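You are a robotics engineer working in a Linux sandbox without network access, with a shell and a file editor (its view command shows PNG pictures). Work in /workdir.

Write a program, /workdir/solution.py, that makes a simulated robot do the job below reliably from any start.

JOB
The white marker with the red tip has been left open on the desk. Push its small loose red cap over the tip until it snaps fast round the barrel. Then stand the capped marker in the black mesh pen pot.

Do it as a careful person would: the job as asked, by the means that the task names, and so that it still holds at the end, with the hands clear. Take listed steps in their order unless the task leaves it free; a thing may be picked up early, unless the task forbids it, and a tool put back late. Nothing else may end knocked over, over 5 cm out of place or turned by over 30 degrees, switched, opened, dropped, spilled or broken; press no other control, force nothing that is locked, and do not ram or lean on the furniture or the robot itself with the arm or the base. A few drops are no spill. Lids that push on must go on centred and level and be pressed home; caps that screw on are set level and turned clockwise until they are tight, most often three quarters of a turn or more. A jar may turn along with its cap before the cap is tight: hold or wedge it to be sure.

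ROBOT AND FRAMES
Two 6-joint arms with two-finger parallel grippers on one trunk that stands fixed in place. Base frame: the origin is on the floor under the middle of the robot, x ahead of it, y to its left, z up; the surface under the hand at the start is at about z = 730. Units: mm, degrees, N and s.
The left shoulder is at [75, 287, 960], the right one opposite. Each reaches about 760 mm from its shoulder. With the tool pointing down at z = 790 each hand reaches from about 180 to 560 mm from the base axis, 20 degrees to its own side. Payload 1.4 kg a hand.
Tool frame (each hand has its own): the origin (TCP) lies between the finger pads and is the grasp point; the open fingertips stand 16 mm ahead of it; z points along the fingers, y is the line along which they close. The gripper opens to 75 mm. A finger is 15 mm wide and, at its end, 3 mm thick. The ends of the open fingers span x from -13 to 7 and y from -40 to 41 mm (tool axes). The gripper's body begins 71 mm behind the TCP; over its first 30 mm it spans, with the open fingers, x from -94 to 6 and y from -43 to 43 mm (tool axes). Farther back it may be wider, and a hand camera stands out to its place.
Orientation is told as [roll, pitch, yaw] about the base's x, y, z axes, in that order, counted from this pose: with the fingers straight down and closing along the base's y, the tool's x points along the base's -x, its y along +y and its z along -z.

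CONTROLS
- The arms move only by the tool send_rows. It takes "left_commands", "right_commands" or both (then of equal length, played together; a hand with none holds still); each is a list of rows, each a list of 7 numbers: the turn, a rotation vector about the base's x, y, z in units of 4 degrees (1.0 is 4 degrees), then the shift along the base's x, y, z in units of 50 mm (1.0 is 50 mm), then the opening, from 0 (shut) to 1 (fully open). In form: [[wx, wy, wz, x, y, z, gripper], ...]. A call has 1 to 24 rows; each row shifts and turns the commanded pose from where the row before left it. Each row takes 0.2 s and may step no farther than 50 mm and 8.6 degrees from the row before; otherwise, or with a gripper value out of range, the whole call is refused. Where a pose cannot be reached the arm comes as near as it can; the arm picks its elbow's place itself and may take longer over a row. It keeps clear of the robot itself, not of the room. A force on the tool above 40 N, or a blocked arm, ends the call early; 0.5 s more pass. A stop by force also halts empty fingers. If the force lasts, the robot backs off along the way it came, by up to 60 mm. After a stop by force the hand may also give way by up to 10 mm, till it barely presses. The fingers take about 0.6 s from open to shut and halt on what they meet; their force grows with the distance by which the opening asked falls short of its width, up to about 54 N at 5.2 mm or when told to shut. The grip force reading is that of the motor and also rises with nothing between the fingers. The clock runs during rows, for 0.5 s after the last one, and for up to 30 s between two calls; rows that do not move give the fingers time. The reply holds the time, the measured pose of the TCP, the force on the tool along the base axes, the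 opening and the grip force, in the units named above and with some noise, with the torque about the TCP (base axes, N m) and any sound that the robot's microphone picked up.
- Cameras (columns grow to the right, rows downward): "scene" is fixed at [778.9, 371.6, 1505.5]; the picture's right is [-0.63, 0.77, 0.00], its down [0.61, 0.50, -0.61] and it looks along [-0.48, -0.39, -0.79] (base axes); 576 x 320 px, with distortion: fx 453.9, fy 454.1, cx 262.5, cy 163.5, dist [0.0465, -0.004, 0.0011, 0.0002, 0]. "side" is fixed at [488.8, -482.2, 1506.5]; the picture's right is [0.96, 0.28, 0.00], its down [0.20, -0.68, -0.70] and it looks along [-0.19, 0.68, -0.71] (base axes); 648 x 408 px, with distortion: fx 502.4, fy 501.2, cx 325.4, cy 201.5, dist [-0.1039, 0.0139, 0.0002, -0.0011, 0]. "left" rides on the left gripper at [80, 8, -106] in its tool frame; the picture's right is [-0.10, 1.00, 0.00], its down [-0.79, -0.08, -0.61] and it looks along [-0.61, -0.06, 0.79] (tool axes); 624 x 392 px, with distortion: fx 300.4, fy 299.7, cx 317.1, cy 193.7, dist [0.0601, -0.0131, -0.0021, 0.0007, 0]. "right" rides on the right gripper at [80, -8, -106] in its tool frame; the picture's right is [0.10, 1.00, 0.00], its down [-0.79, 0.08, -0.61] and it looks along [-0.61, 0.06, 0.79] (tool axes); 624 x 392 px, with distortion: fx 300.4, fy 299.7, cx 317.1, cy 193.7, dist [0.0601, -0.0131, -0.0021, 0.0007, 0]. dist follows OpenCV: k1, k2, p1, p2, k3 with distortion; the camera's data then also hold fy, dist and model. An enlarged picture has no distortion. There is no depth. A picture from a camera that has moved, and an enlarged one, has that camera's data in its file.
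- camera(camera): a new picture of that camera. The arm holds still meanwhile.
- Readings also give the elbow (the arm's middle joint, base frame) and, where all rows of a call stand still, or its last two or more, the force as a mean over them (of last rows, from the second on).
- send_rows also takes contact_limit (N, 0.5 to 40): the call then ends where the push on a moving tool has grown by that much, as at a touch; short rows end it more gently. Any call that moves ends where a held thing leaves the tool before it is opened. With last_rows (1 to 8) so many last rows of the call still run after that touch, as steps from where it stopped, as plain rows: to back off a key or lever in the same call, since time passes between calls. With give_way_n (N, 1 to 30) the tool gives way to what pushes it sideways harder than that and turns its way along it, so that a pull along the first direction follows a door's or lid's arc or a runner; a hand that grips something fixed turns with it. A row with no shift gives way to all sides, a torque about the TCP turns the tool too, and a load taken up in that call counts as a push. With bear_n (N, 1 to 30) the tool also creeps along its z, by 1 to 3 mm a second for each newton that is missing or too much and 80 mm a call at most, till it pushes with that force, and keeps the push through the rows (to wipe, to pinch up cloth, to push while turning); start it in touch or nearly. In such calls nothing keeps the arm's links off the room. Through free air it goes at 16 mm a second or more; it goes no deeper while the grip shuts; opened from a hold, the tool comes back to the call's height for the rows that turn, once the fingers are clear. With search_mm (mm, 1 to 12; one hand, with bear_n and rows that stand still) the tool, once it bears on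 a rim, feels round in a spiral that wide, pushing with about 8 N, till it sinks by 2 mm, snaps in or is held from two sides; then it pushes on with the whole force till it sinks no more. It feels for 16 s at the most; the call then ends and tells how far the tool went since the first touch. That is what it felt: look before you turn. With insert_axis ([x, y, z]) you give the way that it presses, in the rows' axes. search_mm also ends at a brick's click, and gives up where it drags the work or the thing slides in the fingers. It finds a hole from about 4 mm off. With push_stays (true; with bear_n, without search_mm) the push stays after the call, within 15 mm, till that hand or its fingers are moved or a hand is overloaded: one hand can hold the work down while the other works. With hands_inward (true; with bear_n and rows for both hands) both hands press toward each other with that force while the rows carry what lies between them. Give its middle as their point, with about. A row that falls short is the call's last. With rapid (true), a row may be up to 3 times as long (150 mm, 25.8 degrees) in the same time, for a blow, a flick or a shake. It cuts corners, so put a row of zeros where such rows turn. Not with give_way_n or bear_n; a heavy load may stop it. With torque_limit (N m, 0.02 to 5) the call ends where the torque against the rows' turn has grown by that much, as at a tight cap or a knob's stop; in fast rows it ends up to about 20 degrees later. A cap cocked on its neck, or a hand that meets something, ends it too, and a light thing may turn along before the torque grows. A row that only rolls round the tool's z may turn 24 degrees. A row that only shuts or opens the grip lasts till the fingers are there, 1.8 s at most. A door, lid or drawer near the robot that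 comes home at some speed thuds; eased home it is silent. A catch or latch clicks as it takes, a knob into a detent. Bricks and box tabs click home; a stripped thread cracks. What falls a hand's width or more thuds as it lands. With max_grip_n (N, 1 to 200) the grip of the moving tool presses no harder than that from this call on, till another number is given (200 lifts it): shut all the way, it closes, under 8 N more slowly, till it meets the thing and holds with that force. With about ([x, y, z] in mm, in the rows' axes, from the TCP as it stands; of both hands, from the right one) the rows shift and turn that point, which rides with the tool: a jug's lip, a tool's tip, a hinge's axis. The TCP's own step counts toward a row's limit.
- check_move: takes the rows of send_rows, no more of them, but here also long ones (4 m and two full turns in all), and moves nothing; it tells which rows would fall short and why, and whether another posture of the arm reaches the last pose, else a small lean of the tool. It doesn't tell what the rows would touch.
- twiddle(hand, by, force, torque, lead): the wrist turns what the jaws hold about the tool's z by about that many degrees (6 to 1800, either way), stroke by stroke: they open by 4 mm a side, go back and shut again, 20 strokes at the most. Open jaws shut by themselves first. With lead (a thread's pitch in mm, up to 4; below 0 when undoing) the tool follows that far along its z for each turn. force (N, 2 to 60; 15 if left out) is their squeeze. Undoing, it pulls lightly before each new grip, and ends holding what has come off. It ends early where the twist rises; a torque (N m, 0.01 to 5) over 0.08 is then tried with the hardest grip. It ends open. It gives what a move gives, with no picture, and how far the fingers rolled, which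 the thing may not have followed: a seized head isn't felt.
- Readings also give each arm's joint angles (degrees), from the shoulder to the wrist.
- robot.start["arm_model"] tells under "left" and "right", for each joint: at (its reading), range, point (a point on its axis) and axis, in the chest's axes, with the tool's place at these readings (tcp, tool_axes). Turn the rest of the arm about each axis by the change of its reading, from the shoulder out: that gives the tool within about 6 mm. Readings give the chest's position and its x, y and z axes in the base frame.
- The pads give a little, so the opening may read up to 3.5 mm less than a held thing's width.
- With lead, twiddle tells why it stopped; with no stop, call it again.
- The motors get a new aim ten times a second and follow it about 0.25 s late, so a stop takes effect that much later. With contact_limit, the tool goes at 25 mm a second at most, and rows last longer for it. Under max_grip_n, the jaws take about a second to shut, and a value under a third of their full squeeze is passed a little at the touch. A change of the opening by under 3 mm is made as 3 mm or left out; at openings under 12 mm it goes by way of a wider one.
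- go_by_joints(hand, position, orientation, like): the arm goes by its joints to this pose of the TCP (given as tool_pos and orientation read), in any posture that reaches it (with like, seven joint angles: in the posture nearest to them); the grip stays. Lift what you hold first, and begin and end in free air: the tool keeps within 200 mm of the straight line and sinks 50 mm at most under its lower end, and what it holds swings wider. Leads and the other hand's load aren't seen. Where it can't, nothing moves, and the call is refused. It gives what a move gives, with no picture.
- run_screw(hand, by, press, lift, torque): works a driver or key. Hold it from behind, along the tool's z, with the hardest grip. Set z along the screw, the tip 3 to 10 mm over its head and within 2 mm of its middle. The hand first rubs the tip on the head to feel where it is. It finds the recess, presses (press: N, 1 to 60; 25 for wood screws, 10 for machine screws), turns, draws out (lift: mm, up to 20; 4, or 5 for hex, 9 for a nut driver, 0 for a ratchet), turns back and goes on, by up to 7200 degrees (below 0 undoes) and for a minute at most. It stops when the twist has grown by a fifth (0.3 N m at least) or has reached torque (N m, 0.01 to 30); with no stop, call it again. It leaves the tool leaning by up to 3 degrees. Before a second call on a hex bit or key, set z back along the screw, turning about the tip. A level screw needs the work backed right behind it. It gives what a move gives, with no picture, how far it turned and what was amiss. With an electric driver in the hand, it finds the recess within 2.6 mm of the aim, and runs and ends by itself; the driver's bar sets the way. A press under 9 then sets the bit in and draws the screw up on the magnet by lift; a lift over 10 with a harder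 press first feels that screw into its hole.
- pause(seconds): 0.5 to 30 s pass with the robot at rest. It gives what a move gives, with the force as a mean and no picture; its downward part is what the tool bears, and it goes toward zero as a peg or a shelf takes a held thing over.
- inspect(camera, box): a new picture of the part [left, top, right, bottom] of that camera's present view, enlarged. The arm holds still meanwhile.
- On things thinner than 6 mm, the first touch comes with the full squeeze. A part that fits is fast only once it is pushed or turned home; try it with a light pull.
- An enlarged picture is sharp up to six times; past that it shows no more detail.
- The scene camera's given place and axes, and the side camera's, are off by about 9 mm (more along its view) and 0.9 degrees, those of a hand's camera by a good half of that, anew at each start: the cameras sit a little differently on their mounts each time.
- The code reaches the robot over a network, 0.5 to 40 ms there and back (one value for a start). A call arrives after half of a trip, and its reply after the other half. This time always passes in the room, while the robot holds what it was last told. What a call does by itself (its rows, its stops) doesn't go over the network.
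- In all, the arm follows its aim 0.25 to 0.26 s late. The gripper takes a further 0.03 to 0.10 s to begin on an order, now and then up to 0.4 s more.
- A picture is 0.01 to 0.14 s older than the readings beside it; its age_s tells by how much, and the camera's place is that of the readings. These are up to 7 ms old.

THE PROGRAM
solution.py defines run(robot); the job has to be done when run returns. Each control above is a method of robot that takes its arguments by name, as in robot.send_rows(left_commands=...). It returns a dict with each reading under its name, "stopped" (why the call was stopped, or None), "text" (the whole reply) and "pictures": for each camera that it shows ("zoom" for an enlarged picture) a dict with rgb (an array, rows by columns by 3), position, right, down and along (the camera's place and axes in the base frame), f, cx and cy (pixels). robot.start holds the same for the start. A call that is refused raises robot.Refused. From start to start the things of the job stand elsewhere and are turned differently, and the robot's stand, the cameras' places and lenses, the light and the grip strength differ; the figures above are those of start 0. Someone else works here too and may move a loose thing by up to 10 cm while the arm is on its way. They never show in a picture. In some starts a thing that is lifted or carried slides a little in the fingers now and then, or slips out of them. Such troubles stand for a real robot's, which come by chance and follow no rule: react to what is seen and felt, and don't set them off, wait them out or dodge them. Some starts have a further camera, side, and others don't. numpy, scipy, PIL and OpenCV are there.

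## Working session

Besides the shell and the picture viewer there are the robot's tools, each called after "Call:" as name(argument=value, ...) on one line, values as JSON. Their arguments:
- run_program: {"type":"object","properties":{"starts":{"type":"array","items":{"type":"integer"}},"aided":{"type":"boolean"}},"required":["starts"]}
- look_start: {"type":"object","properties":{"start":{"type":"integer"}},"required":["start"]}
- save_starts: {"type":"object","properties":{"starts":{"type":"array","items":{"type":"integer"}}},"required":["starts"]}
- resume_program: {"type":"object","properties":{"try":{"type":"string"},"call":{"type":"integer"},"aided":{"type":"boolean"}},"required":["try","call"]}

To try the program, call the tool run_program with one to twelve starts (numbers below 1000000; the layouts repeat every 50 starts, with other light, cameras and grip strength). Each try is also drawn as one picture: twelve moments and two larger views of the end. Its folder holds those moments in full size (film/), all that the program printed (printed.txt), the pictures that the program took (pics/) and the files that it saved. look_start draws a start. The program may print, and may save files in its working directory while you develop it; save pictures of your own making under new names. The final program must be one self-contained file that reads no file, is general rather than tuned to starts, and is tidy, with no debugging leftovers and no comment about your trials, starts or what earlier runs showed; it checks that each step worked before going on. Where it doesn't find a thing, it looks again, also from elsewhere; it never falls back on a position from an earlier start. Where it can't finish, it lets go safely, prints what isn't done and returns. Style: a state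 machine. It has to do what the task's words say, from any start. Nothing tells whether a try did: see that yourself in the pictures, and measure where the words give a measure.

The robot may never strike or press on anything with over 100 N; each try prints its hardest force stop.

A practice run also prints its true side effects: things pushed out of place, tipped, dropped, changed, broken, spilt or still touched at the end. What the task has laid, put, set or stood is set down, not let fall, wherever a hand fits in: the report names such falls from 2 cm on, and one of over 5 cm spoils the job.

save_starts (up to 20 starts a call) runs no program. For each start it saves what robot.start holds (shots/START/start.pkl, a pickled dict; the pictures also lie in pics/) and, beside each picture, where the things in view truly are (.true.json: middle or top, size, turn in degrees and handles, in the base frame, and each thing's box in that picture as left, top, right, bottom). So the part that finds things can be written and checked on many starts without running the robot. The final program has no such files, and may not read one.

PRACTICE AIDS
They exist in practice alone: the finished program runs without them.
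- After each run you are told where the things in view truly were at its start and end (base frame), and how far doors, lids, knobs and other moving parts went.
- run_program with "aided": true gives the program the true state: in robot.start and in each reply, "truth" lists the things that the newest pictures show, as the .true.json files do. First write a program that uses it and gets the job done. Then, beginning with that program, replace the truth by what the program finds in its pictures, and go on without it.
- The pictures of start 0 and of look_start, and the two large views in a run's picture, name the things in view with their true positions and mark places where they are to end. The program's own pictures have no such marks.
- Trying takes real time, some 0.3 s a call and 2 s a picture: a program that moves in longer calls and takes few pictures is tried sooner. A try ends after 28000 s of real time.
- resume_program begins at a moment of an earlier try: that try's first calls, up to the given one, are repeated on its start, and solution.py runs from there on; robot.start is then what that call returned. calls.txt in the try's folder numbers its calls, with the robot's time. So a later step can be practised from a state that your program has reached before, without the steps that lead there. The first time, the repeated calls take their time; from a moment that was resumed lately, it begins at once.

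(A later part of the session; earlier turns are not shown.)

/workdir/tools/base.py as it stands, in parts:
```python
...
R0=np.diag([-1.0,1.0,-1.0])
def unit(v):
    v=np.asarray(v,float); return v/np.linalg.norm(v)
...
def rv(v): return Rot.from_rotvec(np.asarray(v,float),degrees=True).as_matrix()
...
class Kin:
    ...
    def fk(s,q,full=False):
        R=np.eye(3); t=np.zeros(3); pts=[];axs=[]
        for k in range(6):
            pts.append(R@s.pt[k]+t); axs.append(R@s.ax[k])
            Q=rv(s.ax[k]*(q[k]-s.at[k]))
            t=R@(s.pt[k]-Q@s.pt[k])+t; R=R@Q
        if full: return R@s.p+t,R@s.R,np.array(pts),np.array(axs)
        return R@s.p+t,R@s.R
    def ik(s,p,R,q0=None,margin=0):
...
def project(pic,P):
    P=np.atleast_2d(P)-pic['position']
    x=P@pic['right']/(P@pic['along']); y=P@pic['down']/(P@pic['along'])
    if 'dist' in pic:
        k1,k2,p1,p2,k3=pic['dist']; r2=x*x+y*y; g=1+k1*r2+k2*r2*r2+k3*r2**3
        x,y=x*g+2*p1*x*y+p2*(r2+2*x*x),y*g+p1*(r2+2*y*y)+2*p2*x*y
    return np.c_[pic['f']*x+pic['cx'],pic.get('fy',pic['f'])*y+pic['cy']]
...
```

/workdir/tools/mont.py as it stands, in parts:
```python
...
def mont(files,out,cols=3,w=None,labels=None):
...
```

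View /workdir/viz/a.png

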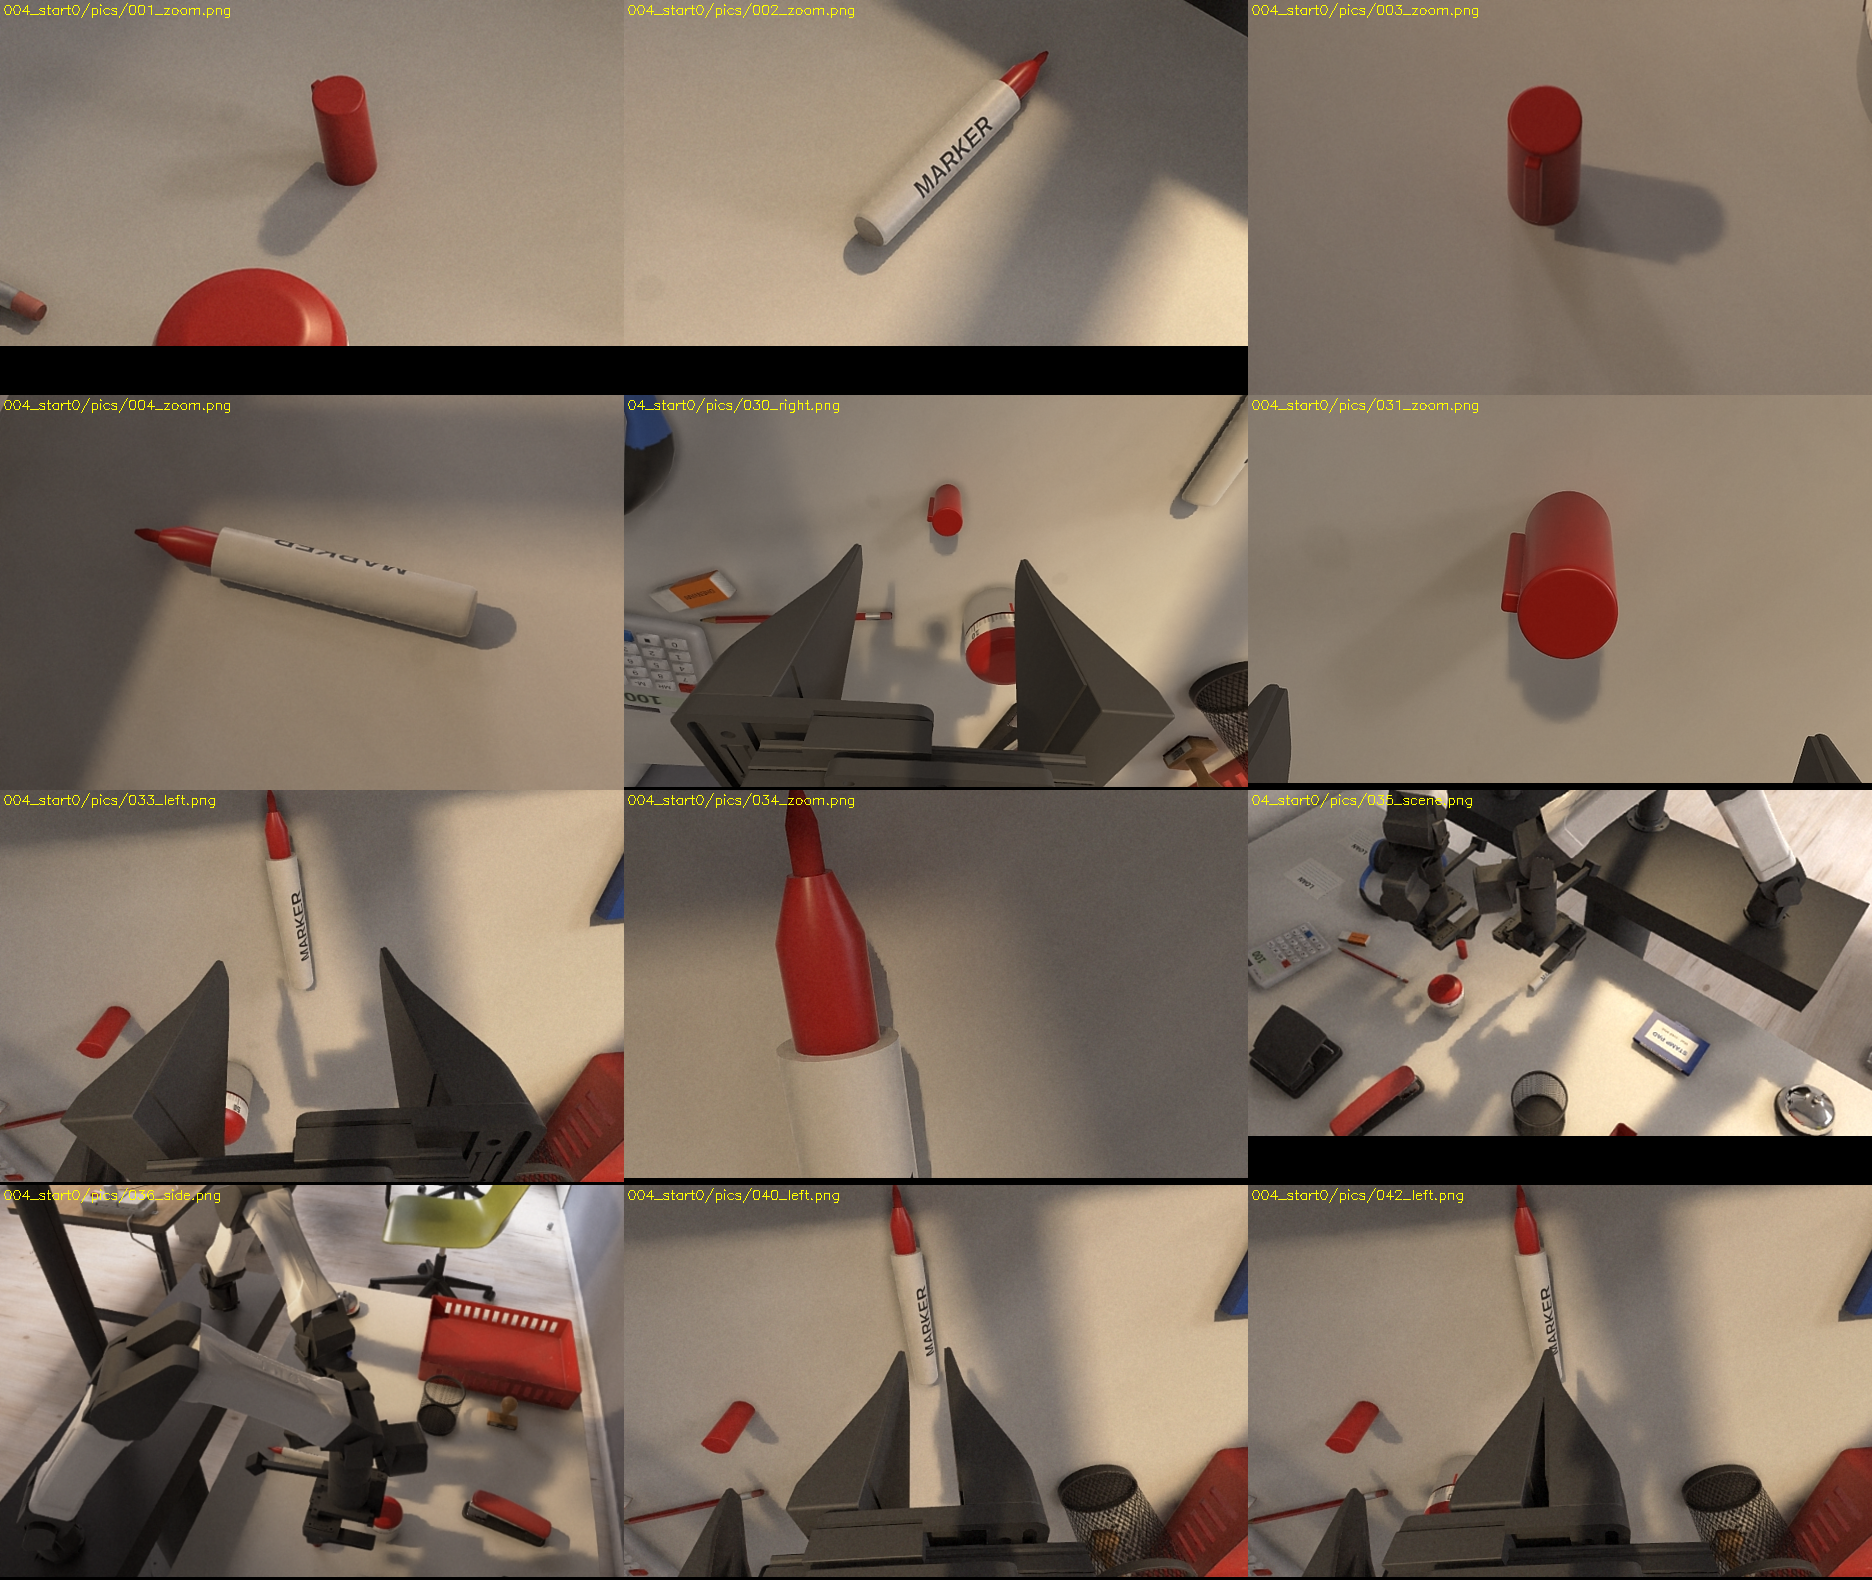

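```bash
cd /workdir; cat > tools/reach.py <<'E'
import sys; sys.path.insert(0,'tools')
from base import *
st=pickle.load(open('shots/0/start.pkl','rb'))
K={h:Kin(st,h) for h in('left','right')}
def radial(h,p,tilt,roll=0):
    b=K[h].pt[0]; az=np.degrees(np.arctan2(p[1]-b[1],p[0]-b[0]))
    return rv([0,0,az])@rv([0,-tilt,0])@R0@rv([0,0,roll])
if __name__=='__main__':
  for p in ([400,-82,758],[400,-132,758],[450,-132,758],[400,-182,758],[450,-182,758],[500,-132,758],[500,-182,758],[550,-230,758]):
    o=''
    for t in (0,10,20,30,35,40,45,50):
        q,e=K['left'].ik(np.array(p,float),radial('left',p,t),margin=2)
        o+=f' {t}:'+(f'ok(el{q[2]:.0f},w{q[3]:.0f})' if e<1 else f'--{e:.0f}')
    print(p,o)
  for p in ([458,180,860],[476,270,860],[565,198,860],[660,88,860],[695,147,860],[722,90,860],[800,50,860]):
    o=''
    for t in (0,10,20,30,35,40,45,50,60,70):
        q,e=K['left'].ik(np.array(p,float),radial('left',p,t),margin=2)
        o+=f' {t}:'+(f'ok(el{q[2]:.0f},w{q[3]:.0f})' if e<1 else f'--{e:.0f}')
    print(p,o)
  for s in range(60):
    d=pickle.load(open(f'shots/{s}/start.pkl','rb'))
    print(s,d['left_tool_pos'],d['left_orientation'],d['right_tool_pos'],d['right_orientation'],d['left_finger_gap'],d['chest position'],[ (c[:2],round(p['f']),p['rgb'].shape[:2]) for c,p in d['pictures'].items()][:3], d['pictures']['scene']['position'])
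E
python3 tools/reach.py | head -45
```

```text
[400, -82, 758]  0:--18 10:ok(el47,w54) 20:ok(el72,w32) 30:ok(el89,w12) 35:ok(el96,w2) 40:ok(el102,w-8) 45:ok(el108,w-17) 50:ok(el113,w-27)
[400, -132, 758]  0:--43 10:--14 20:ok(el50,w42) 30:ok(el73,w19) 35:ok(el82,w9) 40:ok(el89,w-1) 45:ok(el95,w-11) 50:ok(el101,w-21)
[450, -132, 758]  0:--70 10:--34 20:--4 30:ok(el57,w28) 35:ok(el68,w16) 40:ok(el76,w5) 45:ok(el84,w-5) 50:ok(el90,w-15)
[400, -182, 758]  0:--76 10:--39 20:--12 30:ok(el52,w30) 35:ok(el64,w18) 40:ok(el73,w7) 45:ok(el81,w-3) 50:ok(el87,w-13)
[450, -182, 758]  0:--101 10:--67 20:--36 30:--1 35:ok(el44,w28) 40:ok(el57,w15) 45:ok(el67,w4) 50:ok(el75,w-7)
[500, -132, 758]  0:--99 10:--64 20:--33 30:ok(el22,w45) 35:ok(el47,w27) 40:ok(el59,w14) 45:ok(el69,w3) 50:ok(el77,w-8)
[500, -182, 758]  0:--127 10:--94 20:--58 30:--29 35:--14 40:ok(el29,w30) 45:ok(el48,w14) 50:ok(el59,w1)
[550, -230, 758]  0:--181 10:--148 20:--116 30:--83 35:--65 40:--55 45:--41 50:--28
[458, 180, 860]  0:ok(el67,w67) 10:ok(el84,w50) 20:ok(el98,w34) 30:ok(el112,w18) 35:ok(el118,w10) 40:ok(el124,w2) 45:ok(el129,w-7) 50:ok(el135,w-16) 60:ok(el144,w-36) 70:ok(el152,w-59)
[476, 270, 860]  0:ok(el66,w67) 10:ok(el83,w50) 20:ok(el98,w34) 30:ok(el111,w18) 35:ok(el117,w10) 40:ok(el123,w2) 45:ok(el129,w-7) 50:ok(el134,w-16) 60:ok(el144,w-36) 70:ok(el151,w-59)
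[565, 198, 860]  0:--29 10:ok(el14,w82) 20:ok(el60,w50) 30:ok(el80,w30) 35:ok(el88,w20) 40:ok(el95,w11) 45:ok(el102,w2) 50:ok(el108,w-8) 60:ok(el119,w-27) 70:ok(el127,w-48)
[660, 88, 860]  0:--126 10:--93 20:--60 30:--27 35:--11 40:ok(el34,w38) 45:ok(el52,w24) 50:ok(el63,w12) 60:ok(el79,w-10) 70:ok(el90,w-30)
[695, 147, 860]  0:--139 10:--106 20:--73 30:--40 35:--23 40:--6 45:ok(el38,w30) 50:ok(el54,w16) 60:ok(el72,w-6) 70:ok(el84,w-27)
[722, 90, 860]  0:--171 10:--138 20:--104 30:--72 35:--56 40:--40 45:--23 50:--9 60:ok(el49,w5) 70:ok(el66,w-17)
[800, 50, 860]  0:--222 10:--203 20:--149 30:--140 35:--124 40:--110 45:--95 50:--81 60:--52 70:--33
0 [249.7, 108.7, 1019.4] [-0.5, 0.1, -0.2] [257.9, -90.6, 1018.9] [-0.1, -0.2, 0.2] 75.0 [0.2, -0.1, 960.0] [('sc', 454, (320, 576)), ('ri', 300, (392, 624)), ('le', 300, (392, 624))] [ 778.9  371.6 1505.5]
1 [301.0, 141.8, 1020.0] [-0.6, 0.0, -0.1] [248.9, -110.7, 1019.6] [0.5, 0.0, 0.0] 75.0 [-0.2, 0.0, 959.9] [('sc', 440, (320, 576)), ('ri', 300, (392, 624)), ('le', 300, (392, 624))] [ 708.9 -331.6 1475.6]
2 [263.7, 458.0, 1017.7] [0.7, 0.1, 0.3] [254.4, -100.4, 1019.6] [0.1, -0.3, 0.1] 74.9 [0.2, -0.0, 960.0] [('sc', 454, (320, 576)), ('ri', 300, (392, 624)), ('le', 300, (392, 624))] [1059.6  210.5 1434.3]
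3 [257.7, 94.1, 1019.1] [0.2, -0.4, -0.3] [302.3, -142.9, 1019.6] [0.0, -0.4, 0.1] 75.0 [0.1, -0.1, 960.1] [('sc', 454, (320, 576)), ('ri', 300, (392, 624)), ('le', 300, (392, 624))] [ 590.7  365.  1490. ]
4 [252.8, 105.6, 1019.2] [0.3, -0.3, -0.2] [259.7, -80.7, 1019.6] [0.5, 0.0, 0.1] 75.2 [-0.1, 0.0, 960.0] [('sc', 454, (320, 576)), ('ri', 300, (392, 624)), ('le', 300, (392, 624))] [ 359.2  483.2 1566.7]
5 [259.3, 82.4, 1018.6] [0.0, 0.4, -0.2] [296.1, -152.1, 1019.1] [0.5, 0.0, 0.4] 74.9 [-0.0, -0.1, 960.1] [('sc', 444, (320, 576)), ('ri', 300, (392, 624)), ('le', 300, (392, 624))] [ 942.1 -131.9 1313.7]
6 [258.8, 80.7, 1019.8] [0.0, 0.5, -0.2] [301.3, -143.6, 1019.6] [0.7, -0.4, 0.0] 75.0 [0.2, -0.1, 960.0] [('sc', 454, (320, 576)), ('ri', 300, (392, 624)), ('le', 300, (392, 624))] [ 234.9  493.  1448. ]
7 [260.3, 79.9, 1019.9] [-0.4, 0.1, -0.2] [301.8, -140.6, 1019.3] [0.4, 0.0, 0.1] 74.9 [0.1, -0.1, 960.1] [('sc', 438, (320, 576)), ('ri', 300, (392, 624)), ('le', 300, (392, 624))] [1051.9  -98.1 1322.8]
8 [295.1, 155.1, 1019.8] [-0.6, -0.2, 0.0] [258.8, -88.7, 1019.1] [-0.3, -0.2, 0.3] 75.0 [-0.1, -0.1, 960.1] [('sc', 454, (320, 576)), ('ri', 300, (392, 624)), ('le', 300, (392, 624))] [ 858.  -334.  1478.1]
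9 [296.3, 152.8, 1019.4] [-0.1, -0.1, -0.3] [267.6, -51.9, 1019.5] [0.3, -0.1, 0.0] 75.1 [-0.1, 0.1, 959.9] [('sc', 449, (320, 576)), ('ri', 300, (392, 624)), ('le', 300, (392, 624))] [ 937.5 -146.3 1487.5]
10 [304.2, 136.3, 1020.0] [-0.5, 0.1, -0.1] [290.8, -166.4, 1019.5] [-0.1, -0.5, 0.1] 75.0 [-0.2, 0.1, 960.1] [('sc', 454, (320, 576)), ('ri', 300, (392, 624)), ('le', 300, (392, 624))] [ 921.4  125.1 1350.5]
11 [298.2, 149.6, 1019.7] [-0.5, 0.1, 0.1] [302.1, -148.2, 1022.5] [0.4, -1.1, 0.1] 75.0 [0.1, -0.0, 960.0] [('sc', 390, (320, 576)), ('ri', 300, (392, 624)), ('le', 300, (392, 624))] [ 916.7  -74.2 1505.8]
12 [302.8, 138.6, 1019.8] [-0.5, 0.1, -0.1] [251.5, -106.9, 1018.7] [-0.2, -0.2, 0.2] 74.9 [0.0, -0.1, 959.9] [('sc', 454, (320, 576)), ('ri', 300, (392, 624)), ('le', 300, (392, 624))] [ 866.7 -280.3 1301.3]
13 [264.7, 63.1, 1019.1] [-0.1, 0.2, -0.2] [300.2, -142.5, 1019.7] [0.5, 0.1, 0.1] 75.1 [-0.0, 0.2, 960.2] [('sc', 454, (320, 576)), ('ri', 300, (392, 624)), ('le', 300, (392, 624))] [ 578.3 -535.5 1516.1]
14 [300.1, 143.9, 1019.9] [-0.4, 0.0, -0.2] [288.4, -165.7, 1019.5] [0.5, 0.1, 0.0] 75.0 [-0.2, -0.0, 960.0] [('sc', 437, (320, 576)), ('ri', 300, (392, 624)), ('le', 300, (392, 624))] [ 732.4  233.  1521.9]
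15 [291.5, 167.6, 1019.7] [0.0, -0.7, 0.0] [258.5, -90.5, 1019.4] [0.0, -0.4, 0.1] 74.9 [0.0, -0.1, 960.1] [('sc', 454, (320, 576)), ('ri', 300, (392, 624)), ('le', 300, (392, 624))] [ 963.8 -197.1 1396. ]
16 [297.6, 150.5, 1019.4] [0.0, -0.1, -0.2] [258.2, -86.0, 1019.4] [-0.6, 0.3, 0.3] 75.0 [0.0, 0.1, 960.0] [('sc', 454, (320, 576)), ('ri', 300, (392, 624)), ('le', 300, (392, 624))] [ 591.9 -404.7 1538.1]
17 [250.7, 111.1, 1019.0] [0.2, -0.2, -0.1] [256.9, -93.2, 1019.7] [-0.1, -0.2, 0.1] 74.9 [-0.1, 0.0, 959.9] [('sc', 435, (320, 576)), ('ri', 300, (392, 624)), ('le', 300, (392, 624))] [ 422.2 -573.5 1352.2]
18 [251.8, 107.5, 1019.1] [0.0, -0.3, -0.1] [299.3, -146.5, 1019.3] [-0.4, 0.1, 0.3] 75.0 [0.2, -0.0, 960.1] [('sc', 454, (320, 576)), ('ri', 300, (392, 624)), ('le', 300, (392, 624))] [ 929.1  333.1 1347.6]
19 [295.8, 259.4, 1019.4] [0.5, 0.5, -0.1] [396.9, -302.6, 884.4] [-0.4, 0.1, 0.0] 75.0 [0.0, 0.1, 959.9] [('sc', 454, (320, 576)), ('ri', 300, (392, 624)), ('le', 300, (392, 624))] [ 966.2 -293.7 1380.4]
20 [258.2, 86.1, 1019.6] [-0.5, 0.1, -0.1] [296.8, -150.9, 1019.2] [0.4, 0.0, 0.1] 75.0 [0.0, -0.2, 960.2] [('sc', 404, (320, 576)), ('ri', 300, (392, 624)), ('le', 300, (392, 624))] [ 954.9  -67.6 1448.7]
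21 [310.1, 243.0, 1019.2] [-0.5, 0.0, 0.0] [397.4, -299.7, 884.4] [-0.4, -0.1, 0.6] 75.1 [-0.0, -0.0, 960.0] [('sc', 454, (320, 576)), ('ri', 300, (392, 624)), ('le', 300, (392, 624))] [ 842.5  149.3 1549.6]
22 [256.7, 94.6, 1019.0] [0.1, -0.3, -0.3] [303.3, -141.5, 1019.4] [-0.2, -0.4, 0.2] 75.0 [0.1, 0.1, 960.1] [('sc', 425, (320, 576)), ('ri', 300, (392, 624)), ('le', 300, (392, 624))] [ 723.   194.3 1553.5]
23 [279.2, 184.2, 1019.3] [0.1, -0.3, -0.1] [272.5, -47.0, 1019.2] [1.7, -1.2, 0.0] 75.1 [0.0, -0.1, 960.1] [('sc', 454, (320, 576)), ('ri', 300, (392, 624)), ('le', 300, (392, 624))] [ 567.1  718.3 1306.8]
24 [262.2, 66.6, 1019.9] [0.2, 0.7, -0.2] [285.1, -171.5, 1019.8] [0.8, -0.3, 0.1] 75.0 [-0.0, 0.1, 959.9] [('sc', 454, (320, 576)), ('ri', 300, (392, 624)), ('le', 300, (392, 624))] [ 576.3  427.4 1578.2]
25 [255.6, 95.8, 1019.3] [-0.2, -0.2, -0.1] [253.5, -101.3, 1019.2] [0.2, -0.1, 0.2] 75.2 [0.1, -0.0, 960.0] [('sc', 454, (320, 576)), ('ri', 300, (392, 624)), ('le', 300, (392, 624))] [ 558.2  359.9 1532.1]
26 [299.9, 144.0, 1019.4] [-0.4, 0.1, -0.2] [302.5, -141.6, 1019.5] [-0.2, -0.3, 0.3] 75.0 [-0.1, 0.1, 960.0] [('sc', 454, (320, 576)), ('ri', 300, (392, 624)), ('le', 300, (392, 624))] [1258.6 -220.8 1503.3]
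27 [296.5, 155.0, 1019.4] [0.1, -0.4, -0.2] [261.8, -72.7, 1019.4] [0.3, 0.2, 0.2] 75.0 [0.1, -0.1, 960.2] [('sc', 454, (320, 576)), ('ri', 300, (392, 624)), ('le', 300, (392, 624))] [ 588.2 -445.6 1480.6]
28 [295.6, 158.7, 1019.4] [0.2, -0.4, 0.0] [256.3, -95.4, 1019.3] [-0.1, -0.2, 0.1] 74.9 [-0.1, -0.1, 959.9] [('sc', 454, (320, 576)), ('ri', 300, (392, 624)), ('le', 300, (392, 624))] [ 920.8 -423.7 1369.9]
29 [318.8, 235.5, 1019.1] [0.3, -0.3, 0.1] [257.4, -93.8, 1019.1] [0.0, -0.5, 0.1] 75.1 [-0.0, -0.2, 960.0] [('sc', 454, (320, 576)), ('ri', 300, (392, 624)), ('le', 300, (392, 624))] [ 742.2 -473.4 1300.5]
```

```bash
cd /workdir; cat > tools/err.py <<'E'
import sys,json; sys.path.insert(0,'tools')
from base import *
def corners(t):
    c=np.array(t['centre']); s=np.array(t['size'])/2
    R=rv([0,0,t['yaw']])
    if t['tilt']==90: s=np.array([s[0],s[2],s[1]])
    P=np.array([[a,b,d] for a in(-1,1) for b in(-1,1) for d in(-1,1)])*s
    return P@R.T+c
res={}
for s in range(60):
    d=pickle.load(open(f'shots/{s}/start.pkl','rb'))
    o=f'{s:2d}'
    for c in ('left','right','scene','side'):
        if c not in d['pictures']: o+=' none'; continue
        pic=d['pictures'][c]
        E=[]
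        for t in json.load(open(f'shots/{s}/pics/000_{c}.true.json'))['things']:
            if t['name'] in('marker cap','marker','kitchen timer','pen pot'):
                uv=project(pic,corners(t)); b=np.array(t['box'])
                E.append((b[:2]+b[2:])/2-(uv.min(0)+uv.max(0))/2)
        E=np.array(E); m=np.degrees(E.mean(0)/pic['f'])
        res.setdefault(c,[]).append(m)
        o+=f' | {c} {m[0]:5.1f} {m[1]:5.1f} ({E.std(0).max():.1f})'
    if s<25: print(o)
for c in res: print(c,np.mean(res[c],0),np.std(res[c],0),np.abs(res[c]).max(0))
E
python3 tools/err.py
```

```text
 0 | left  -2.1   0.1 (10.3) | right  -0.9  -2.1 (10.2) | scene   0.6  -0.8 (2.5) | side  -0.3  -0.3 (3.0)Traceback (most recent call last):
  File "/workdir/tools/err.py", line 19, in <module>
    uv=project(pic,corners(t)); b=np.array(t['box'])
                                           ~^^^^^^^
KeyError: 'box'
```

```bash
cd /workdir; sed -i "s/if t\['name'\] in('marker cap','marker','kitchen timer','pen pot'):/if 'box' in t and t['name'] in('marker cap','marker'):/; s/        E=np.array(E); m=/        if not E: continue\n        E=np.array(E); m=/" tools/err.py; python3 tools/err.py; grep -o '"name": "marker[^}]*}' shots/0/pics/000_right.true.json
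```

```text
 0 | left  -2.6   0.4 (0.9) | right  -0.8  -0.5 (2.0) | scene   0.6  -0.9 (0.8) | side  -0.2  -0.5 (1.8)
 1 | left  -0.2   0.2 (4.5) | right   1.4  -0.4 (3.1) | scene  -0.5  -1.1 (1.3) | side  -0.3   0.1 (0.5)
 2 | left  -3.7  -0.4 (0.0) | right  -0.2   3.0 (1.2) | scene   0.3   0.2 (1.0) | side   0.4   0.0 (0.7)
 3 | left   1.8   0.4 (3.6) | right   2.6   0.3 (1.4) | scene   0.6   0.6 (0.5) | side  -0.0  -0.3 (1.0)
 4 | left  -0.4  -1.7 (1.9) | right   1.5  -1.5 (5.1) | scene   0.6   0.7 (1.0) | side   0.1  -0.3 (1.1)
 5 | left   1.8  -3.5 (0.9) | right   4.2  -1.4 (7.5) | scene   0.3  -0.6 (1.3) | side  -0.4  -0.5 (1.8)
 6 | left   3.3  -1.1 (0.9) | right   2.1   2.3 (2.9) | scene  -0.8   0.8 (0.5) | side   0.2  -0.1 (0.7)
 7 | left   0.6  -0.6 (0.9) | right  -0.6   0.6 (3.1) | scene  -0.6   0.1 (0.8) | side   0.1  -0.2 (0.8)
 8 | left  -1.7   0.9 (5.4) | right  -0.8  -0.6 (3.7) | scene  -0.7   0.1 (0.3) | side  -0.3  -0.4 (0.9)
 9 | left   0.7  -2.2 (1.5) | right   0.3  -0.7 (1.9) | scene   0.2  -0.2 (1.5) | side  -0.0  -0.4 (0.7)
10 | left  -2.4  -3.7 (8.9) | right   1.4   1.1 (4.1) | scene   0.1  -0.9 (2.8) | side   0.2  -0.1 (1.3)
11 | left  -1.8  -1.5 (2.4) | right   1.5   1.2 (1.0) | scene   0.4   0.1 (0.6) | side   0.3  -0.5 (0.6)
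12 | left  -1.2  -0.0 (5.0) | right  -1.2  -0.5 (3.0) | scene   1.6   0.2 (1.7) | side  -0.5  -0.4 (0.7)
13 | left   2.0  -1.5 (0.8) | right   0.5   0.6 (4.4) | scene  -0.3   0.4 (0.6) | side   0.6   0.3 (0.6)
14 | left  -3.1   1.1 (2.8) | right   0.7   0.9 (2.2) | scene  -0.4  -0.1 (0.8) | side   0.2   0.1 (0.4)
15 | left  -2.8   3.0 (3.2) | right   0.6   1.4 (3.2) | scene  -1.0   0.2 (1.1) | side   0.5  -1.0 (1.1)
16 | left   0.1  -1.0 (2.9) | right  -3.3  -0.3 (4.6) | scene  -0.2  -0.9 (3.0) | side   0.1   0.2 (0.5)
17 | left  -1.0   1.5 (0.9) | right  -1.2  -1.7 (0.8) | scene   0.1  -0.8 (1.4) | side  -0.0   0.3 (1.2)
18 | left  -1.5   0.4 (0.7) | right  -2.9  -2.8 (4.9) | scene   1.1   0.8 (1.2) | side   0.5  -0.3 (1.4)
19 | left   4.4  -6.1 (2.9) | right  -1.0   1.3 (0.0) | scene  -0.8  -0.4 (1.1) | side  -0.1   0.6 (1.4)
20 | left   0.3  -0.4 (1.6) | right  -2.5   0.3 (3.6) | scene   0.3  -1.0 (0.9) | side  -0.9  -0.1 (0.3)
21 | left  -0.9   0.7 (3.1) | right   1.7  -1.7 (0.0) | scene  -0.3   0.5 (1.2) | side  -0.0   0.3 (0.7)
22 | left   0.7  -1.1 (3.9) | right  -0.6   0.5 (4.5) | scene  -0.5  -0.5 (1.0) | side   0.4  -0.0 (0.4)
23 | left  -1.5   2.4 (2.8) | right   3.1   2.3 (1.7) | scene   0.0  -0.9 (0.2) | side   0.3  -0.2 (1.1)
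24 | left   3.3  -1.0 (3.5) | right   4.3   1.8 (2.5) | scene   0.0   0.4 (1.1) | side   0.1   0.3 (0.7)
left [ 0.22036399 -0.5860314 ] [1.86895875 1.87966609] [4.37977521 6.09527755]
right [0.30765747 0.16864773] [1.86252925 1.49390657] [5.41360295 4.35854844]
scene [ 0.01257525 -0.07481765] [0.54035453 0.69800661] [1.60348187 2.93043054]
side [ 0.03719228 -0.02755303] [0.37413861 0.37815911] [0.98588244 1.07331182]
"name": "marker", "centre": [317.0, 29.0, 739.0], "size": [18.0, 18.0, 127.0], "yaw": -90.0, "tilt": 90, "foot_top_z": [726.0, 752.0], "box": [383, 51, 422, 149]}
"name": "marker cap", "centre": [400.0, -132.0, 750.0], "size": [21.0, 18.0, 40.0], "yaw": -90.0, "tilt": 0, "foot_top_z": [730.0, 770.0], "box": [267, 137, 286, 162]}
```

```bash
cd /workdir; cat > tools/joinsearch.py <<'E'
import sys; sys.path.insert(0,'tools')
from base import *
import itertools
st=pickle.load(open('shots/0/start.pkl','rb'))
K={h:Kin(st,h) for h in('left','right')}
BALLS=np.array([[0,0,5,16],[-8,0,-20,22],[-20,0,-48,32],[-20,25,-84,28],[-20,-25,-84,28],[-68,25,-84,28],[-68,-25,-84,28],[-44,0,-125,38],[-44,0,-170,45],[20,0,-125,12],[50,0,-120,12],[85,0,-112,26]],float)
def frame(axis_tool,axis_world,roll):
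    a=unit(axis_world); y=unit(np.cross([0,0,1.],a)); y=rv(a*roll)@y
    t=unit(axis_tool); yt=np.array([0,1.,0])
    return np.c_[a,y,np.cross(a,y)]@np.c_[t,yt,np.cross(t,yt)].T
def body(h,q):
    p,R,pts,ax=K[h].fk(q,True)
    B=np.c_[BALLS[:,:3]@R.T+p,BALLS[:,3]]
    L=[np.r_[pts[2]+(pts[3]-pts[2])*t,40] for t in(0,.25,.5,.75,1)]+[np.r_[pts[4],45]]
    return np.r_[B,L]
if __name__=='__main__':
  for beta in (0,25,70,90):
    out=[]
    for P in ([340,0,830],[380,-30,830],[380,30,830],[340,-40,830]):
      P=np.array(P,float)
      for az in range(180,300,15):
        for el in (0,15,30,45,60):
            a=rv([0,0,az])@rv([0,-el,0])@np.array([1.,0,0])
            Ls=[];Rs=[]
            for r in range(0,360,15):
                RL=frame([1,0,0],a,r)
                if RL[2,2]<0.1:
                    q,e=K['left'].ik(P-a*20,RL,margin=12)
                    if e<1: Ls.append((r,q,RL,body('left',q)))
                RR=frame([np.sin(np.radians(beta)),0,np.cos(np.radians(beta))],-a,r)
                if RR[2,2]<0.1:
                    q,e=K['right'].ik(P+a*28,RR,margin=12)
                    if e<1: Rs.append((r,q,RR,body('right',q)))
            for (rl,ql,RL,BL),(rr,qr,RR,BR) in itertools.product(Ls,Rs):
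                D=np.linalg.norm(BL[:,None,:3]-BR[None,:,:3],axis=2)-BL[:,None,3]-BR[None,:,3]
                D[:2,:2]=99
                cl=D.min(); perp=np.degrees(np.arccos(abs(RL[:,1]@RR[:,1])))
                low=min((BL[:,2]-BL[:,3]).min(),(BR[:,2]-BR[:,3]).min())-P[2]
                mg=min(min(np.min(q-K[h].rng[:,0]),np.min(K[h].rng[:,1]-q)) for h,q in(('left',ql),('right',qr)))
                if perp>=60: out.append((min(cl,25)+min(mg,35)+low*.5+perp*.2,P,az,el,rl,rr,round(cl),round(perp),round(low),round(mg),ql.round(),qr.round()))
    out.sort(key=lambda o:-o[0]); print('beta',beta,len(out))
    for o in out[:8]: print(*o[1:])
E
time python3 tools/joinsearch.py
```

```text
beta 0 1505
[340.   0. 830.] 195 30 210 240 31 90 -30 35 [26. 48. 90. 42. 49. 49.] [ 72.  29. 140. -32. 136. -83.]
[380.  30. 830.] 240 30 180 90 31 90 -30 36 [21. 45. 90. 50. 60. 80.] [ 31.  28. 139. -44.  65.  74.]
[380.  30. 830.] 195 30 210 60 31 90 -30 35 [20. 54. 78. 53. 49. 42.] [ 55.  22. 140. -35. 124.  83.]
[340.   0. 830.] 240 45 180 90 31 90 -34 35 [24. 47. 98. 42. 45. 81.] [ 33.  14. 140. -15.  71.  70.]
[380.  30. 830.] 240 45 180 90 31 90 -34 35 [18. 53. 86. 53. 46. 73.] [ 33.  22. 127. -11.  71.  70.]
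[380. -30. 830.] 240 45 180 90 31 90 -34 35 [25. 55. 81. 49. 45. 83.] [ 24.  18. 134. -10.  65.  63.]
[340.   0. 830.] 195 30 210 255 31 75 -30 37 [26. 48. 90. 42. 49. 49.] [ 71.  28. 138. -30. 136. -68.]
[380.  30. 830.] 195 30 210 45 31 75 -30 35 [20. 54. 78. 53. 49. 42.] [ 55.  21. 138. -32. 124.  68.]
beta 25 965
[380.  30. 830.] 240 45 180 90 32 90 -34 35 [18. 53. 86. 53. 46. 73.] [ 45.  18. 136. -22. 104.  79.]
[380.  30. 830.] 225 45 195 75 32 90 -37 38 [18. 52. 88. 47. 43. 66.] [ 52.  19. 137. -25. 119.  78.]
[340.   0. 830.] 180 15 210 240 32 90 -27 29 [30. 46. 86. 45. 57. 35.] [ 71.  33. 146. -53. 131. -86.]
[380.  30. 830.] 195 30 210 255 31 75 -30 33 [20. 54. 78. 53. 49. 42.] [ 57.  24. 142. -42. 101. -82.]
[380.  30. 830.] 240 45 180 75 31 75 -34 35 [18. 53. 86. 53. 46. 73.] [ 45.  18. 139. -33. 102.  64.]
[380.  30. 830.] 180 15 210 240 32 90 -27 28 [24. 51. 75. 53. 57. 28.] [ 66.  37. 136. -49. 127. -90.]
[380.  30. 830.] 225 45 195 60 31 75 -37 35 [18. 52. 88. 47. 43. 66.] [ 51.  20. 140. -36. 117.  61.]
[340.   0. 830.] 180 30 225 240 31 75 -36 34 [25. 53. 86. 43. 38. 36.] [ 67.  20. 141. -25. 119. -77.]
beta 70 206
[380. -30. 830.] 255 45 165 105 34 90 -37 27 [25. 58. 77. 56. 44. 89.] [ 55.  19. 140. -22. 146.  91.]
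[380.  30. 830.] 255 45 180 90 34 90 -36 25 [ 17.  42. 106.  29.  45.  93.] [ 60.  32. 139. -54. 148.  70.]
[380. -30. 830.] 255 30 165 105 34 90 -30 22 [28. 54. 75. 61. 58. 96.] [ 53.  22. 150. -45. 141.  95.]
[340.   0. 830.] 180 30 210 240 34 90 -30 21 [28. 58. 69. 63. 50. 32.] [ 41.  13. 147. -25.  55. -97.]
[380.  30. 830.] 180 30 225 255 33 60 -36 30 [19. 60. 72. 57. 38. 28.] [ 40.  27. 145. -54.  55. -82.]
[380.  30. 830.] 255 45 165 90 33 75 -37 28 [18. 55. 83. 60. 46. 79.] [ 60.  32. 139. -54. 148.  70.]
[340.   0. 830.] 255 45 165 90 33 75 -37 25 [23. 49. 95. 49. 44. 87.] [ 64.  26. 150. -55. 151.  74.]
[340.   0. 830.] 180 15 210 240 34 90 -25 16 [30. 46. 86. 45. 57. 35.] [  45.   18.  155.  -46.   65. -102.]
beta 90 49
[380.  30. 830.] 180 15 195 255 35 90 -26 19 [28. 58. 60. 69. 70. 29.] [ 33.  38. 141. -61.  32. -99.]
[340.   0. 830.] 180 30 210 255 35 75 -30 24 [28. 58. 69. 63. 50. 32.] [ 30.  31. 150. -60.  26. -87.]
[340.   0. 830.] 180 15 195 255 35 90 -26 19 [34. 52. 71. 61. 69. 35.] [ 32.  35. 153. -69.  31. -99.]
[380.  30. 830.] 180 15 210 255 35 75 -25 19 [24. 51. 75. 53. 57. 28.] [ 33.  38. 141. -61.  32. -99.]
[340.   0. 830.] 180 15 210 255 35 75 -25 19 [30. 46. 86. 45. 57. 35.] [ 32.  35. 153. -69.  31. -99.]
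[380.  30. 830.] 180 15 225 255 34 60 -25 19 [20. 49. 87. 38. 43. 29.] [ 33.  38. 141. -61.  32. -99.]
[380.  30. 830.] 180 30 225 255 34 60 -36 25 [19. 60. 72. 57. 38. 28.] [ 31.  35. 138. -53.  27. -86.]
[340.   0. 830.] 180 15 225 255 34 60 -25 19 [26. 43. 99. 26. 44. 37.] [ 32.  35. 153. -69.  31. -99.]/workdir/tools/joinsearch.py:37: RuntimeWarning: invalid value encountered in arccos
  cl=D.min(); perp=np.degrees(np.arccos(abs(RL[:,1]@RR[:,1])))

real	2m33.938s
user	2m33.968s
sys	0m0.076s
```

```bash
cd /workdir; cat > tools/vis.py <<'E'
from scipy.ndimage import map_coordinates
def cam_axes(pic): return Rot.from_matrix(np.c_[pic['right'],pic['down'],pic['along']]).as_matrix()
def undist(pic,uv):
    K=np.array([[pic['f'],0,pic['cx']],[0,pic.get('fy',pic['f']),pic['cy']],[0,0,1.]])
    return cv2.undistortPoints(np.asarray(uv,float).reshape(-1,1,2),K,np.asarray(pic.get('dist',np.zeros(5)),float)).reshape(-1,2)
def redmask(rgb,white):
    im=cv2.GaussianBlur(rgb.astype(np.float32),(0,0),0.8)/white
    r=np.log((im[...,0]+6)/(np.maximum(im[...,1],im[...,2])+6))
    return (r>0.5)&(im[...,0]>25),im[...,0]-0.5*(im[...,1]+im[...,2])
def outline(mask,D,n=240):
    cs,_=cv2.findContours(mask.astype(np.uint8),cv2.RETR_EXTERNAL,cv2.CHAIN_APPROX_NONE)
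    c=max(cs,key=len)[:,0,:].astype(float)
    t=np.roll(c,-3,0)-np.roll(c,3,0); t/=np.linalg.norm(t,axis=1)[:,None]+1e-9
    nr=np.c_[-t[:,1],t[:,0]]
    k=np.unique(np.linspace(0,len(c)-1,n).astype(int)); c=c[k]; nr=nr[k]
    s=np.arange(-4,4.01,.25)
    P=c[:,None]+nr[:,None]*s[None,:,None]
    v=map_coordinates(D,[P[...,1],P[...,0]],order=1,mode='nearest')
    g=np.maximum(-np.diff(v,axis=1),0); g=np.maximum(g-0.4*g.max(1,keepdims=True),0)
    off=(g*(s[1:]-.125)).sum(1)/(g.sum(1)+1e-9)
    h,w=mask.shape
    ok=(c[:,0]>2)&(c[:,0]<w-3)&(c[:,1]>2)&(c[:,1]<h-3)&(g.sum(1)>0)
    return (c+nr*off[:,None])[ok]
TH=np.linspace(0,2*np.pi,40,endpoint=False)
CIRC=np.c_[np.cos(TH),np.sin(TH),0*TH]
def rings(prof): return np.vstack([CIRC*r+[0,0,s] for s,r in prof])
def hull_sd(P,xy):
    q=P[:,:2]/P[:,2:]
    H=q[cv2.convexHull((q*1000).astype(np.float32),returnPoints=False)[:,0]]
    e=np.roll(H,-1,0)-H; n=np.c_[e[:,1],-e[:,0]]; n/=np.linalg.norm(n,axis=1)[:,None]+1e-15
    return (xy@n.T-(H*n).sum(1)).max(1)
def box(x,y,z): return np.array([[a,b,c] for a in x for b in y for c in z],float)
def cap_parts(r=9,L=40,c0=12,c1=38,cw=2,cr=12,b=.5): return [rings([(0,r),(L-b,r),(L,r-b)]),box((8,cr),(-cw,cw),(c0,c1))]
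def tip_parts(r=6.5,l1=15,r2=4,l2=24,r3=2.6,l3=29,r4=.8,l4=33): return [rings([(0,r),(l1,r),(l2,r2)]),rings([(l2,r3),(l3,r3),(l4,r4)])]
BARREL=rings([(0,9),(-94,9)])
def sdist(parts,p,R,xy,hide=None):
    d=np.min([hull_sd(P@R.T+p,xy) for P in parts],0)
    if hide is not None and (-p)@R[:,2]<0: d=np.maximum(d,-hull_sd(hide@R.T+p,xy))
    return d
def frame_z(a,hint=(0.3,0.5,0.8)):
    a=unit(a); y=unit(np.cross(a,hint)); return np.c_[np.cross(y,a),y,a]
def fit(parts,xy,f,p,R,hide=None,scale=1.0,prior=None):
    def res(v):
        Q=R@rv(v[3:])
        r=sdist(parts,p+v[:3],Q,xy,hide)*f
        return np.r_[r,v*1e-3]
    o=least_squares(res,np.zeros(6),loss='cauchy',f_scale=scale,diff_step=None,max_nfev=40,jac=lambda v:np.array([(res(v+e*.02)-res(v-e*.02))/.04 for e in np.eye(6)]).T)
    return p+o.x[:3],R@rv(o.x[3:]),o.fun[:-6],o.cost
def draw(pic,parts,p,R,pts=None):
    im=np.ascontiguousarray(pic['rgb'][...,::-1]); C=cam_axes(pic)
    for P in parts:
        uv=project(pic,(P@R.T+p)@C.T+pic['position'])
        cv2.polylines(im,[(cv2.convexHull(uv.astype(np.float32))*16).astype(np.int32)],True,(0,255,0),1,cv2.LINE_AA,4)
    if pts is not None:
        for u,v in pts: im[int(round(v)),int(round(u))]=(255,255,0)
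    return im
E
cat > tools/t1.py <<'E'
exec(open('tools/base.py').read()); exec(open('tools/vis.py').read())
import sys; sys.path.insert(0,'tools'); from mont import mont
log=pickle.load(open('runs/004_start0/log.pkl','rb'))
ims=[]
for i,kind in((0,'cap'),(2,'cap'),(5,'cap'),(1,'tip'),(3,'tip'),(7,'tip')):
    pic=log[i][2]['pictures']['zoom']; C=cam_axes(pic)
    w=np.median(pic['rgb'].reshape(-1,3),0); w=w/w.mean()
    m,D=redmask(pic['rgb'],w)
    n,lab,stt,cen=cv2.connectedComponentsWithStats(m.astype(np.uint8))
    k=min([k for k in range(1,n) if stt[k,4]>200],key=lambda k:np.linalg.norm(cen[k]-[300,150]))
    pts=outline(lab==k,D); xy=undist(pic,pts)
    if kind=='cap': parts=cap_parts(); P=np.array([400,-132,730.]); R=rv([0,0,-90]); hide=None; mid=20
    else: parts=tip_parts(); P=np.array([317-30.5,29,739.]); R=frame_z([-1,0,0]); hide=BARREL; mid=14
    p=C.T@(P-pic['position']); R=C.T@R
    c=p+R[:,2]*mid; p=p+np.r_[xy.mean(0),1]*c[2]-c
    t=time.time()
    p,R,r,cost=fit(parts,xy,pic['f'],p,R,hide,3); p,R,r,cost=fit(parts,xy,pic['f'],p,R,hide,1)
    print(kind,(C@p+pic['position']).round(1),(C@R[:,2]).round(3),np.linalg.norm(p).round(1),np.linalg.norm(P-pic['position']).round(1),np.sqrt(np.mean(r**2)).round(2),np.median(abs(r)).round(2),time.time()-t)
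    ims.append(draw(pic,parts,p,R,pts))
mont(ims,'viz/a.png',3,624)
E
python3 tools/t1.py
```

```text
cap [ 382.  -132.6  737.5] [0.012 0.007 1.   ] 1000.8 999.3 0.36 0.1 0.0249173641204834
cap [372.9 -50.3 566.5] [-0.076  0.308  0.948] 1040.9 856.4 5.72 2.2 0.08130908012390137
cap [ 395.7 -131.2  731. ] [ 0.003 -0.005  1.   ] 218.9 221.3 4.57 0.25 0.03395819664001465
tip [215.6  -7.2 672.3] [-1.     0.008  0.015] 1074.7 973.3 3.46 0.53 0.11024618148803711
tip [239.5 126.9 605.5] [-0.967 -0.115  0.226] 1115.7 944.1 0.96 0.5 0.10067224502563477
tip [284.8  11.5 735.1] [-0.993 -0.024 -0.117] 200.4 195.5 1.99 0.63 0.05590200424194336
```

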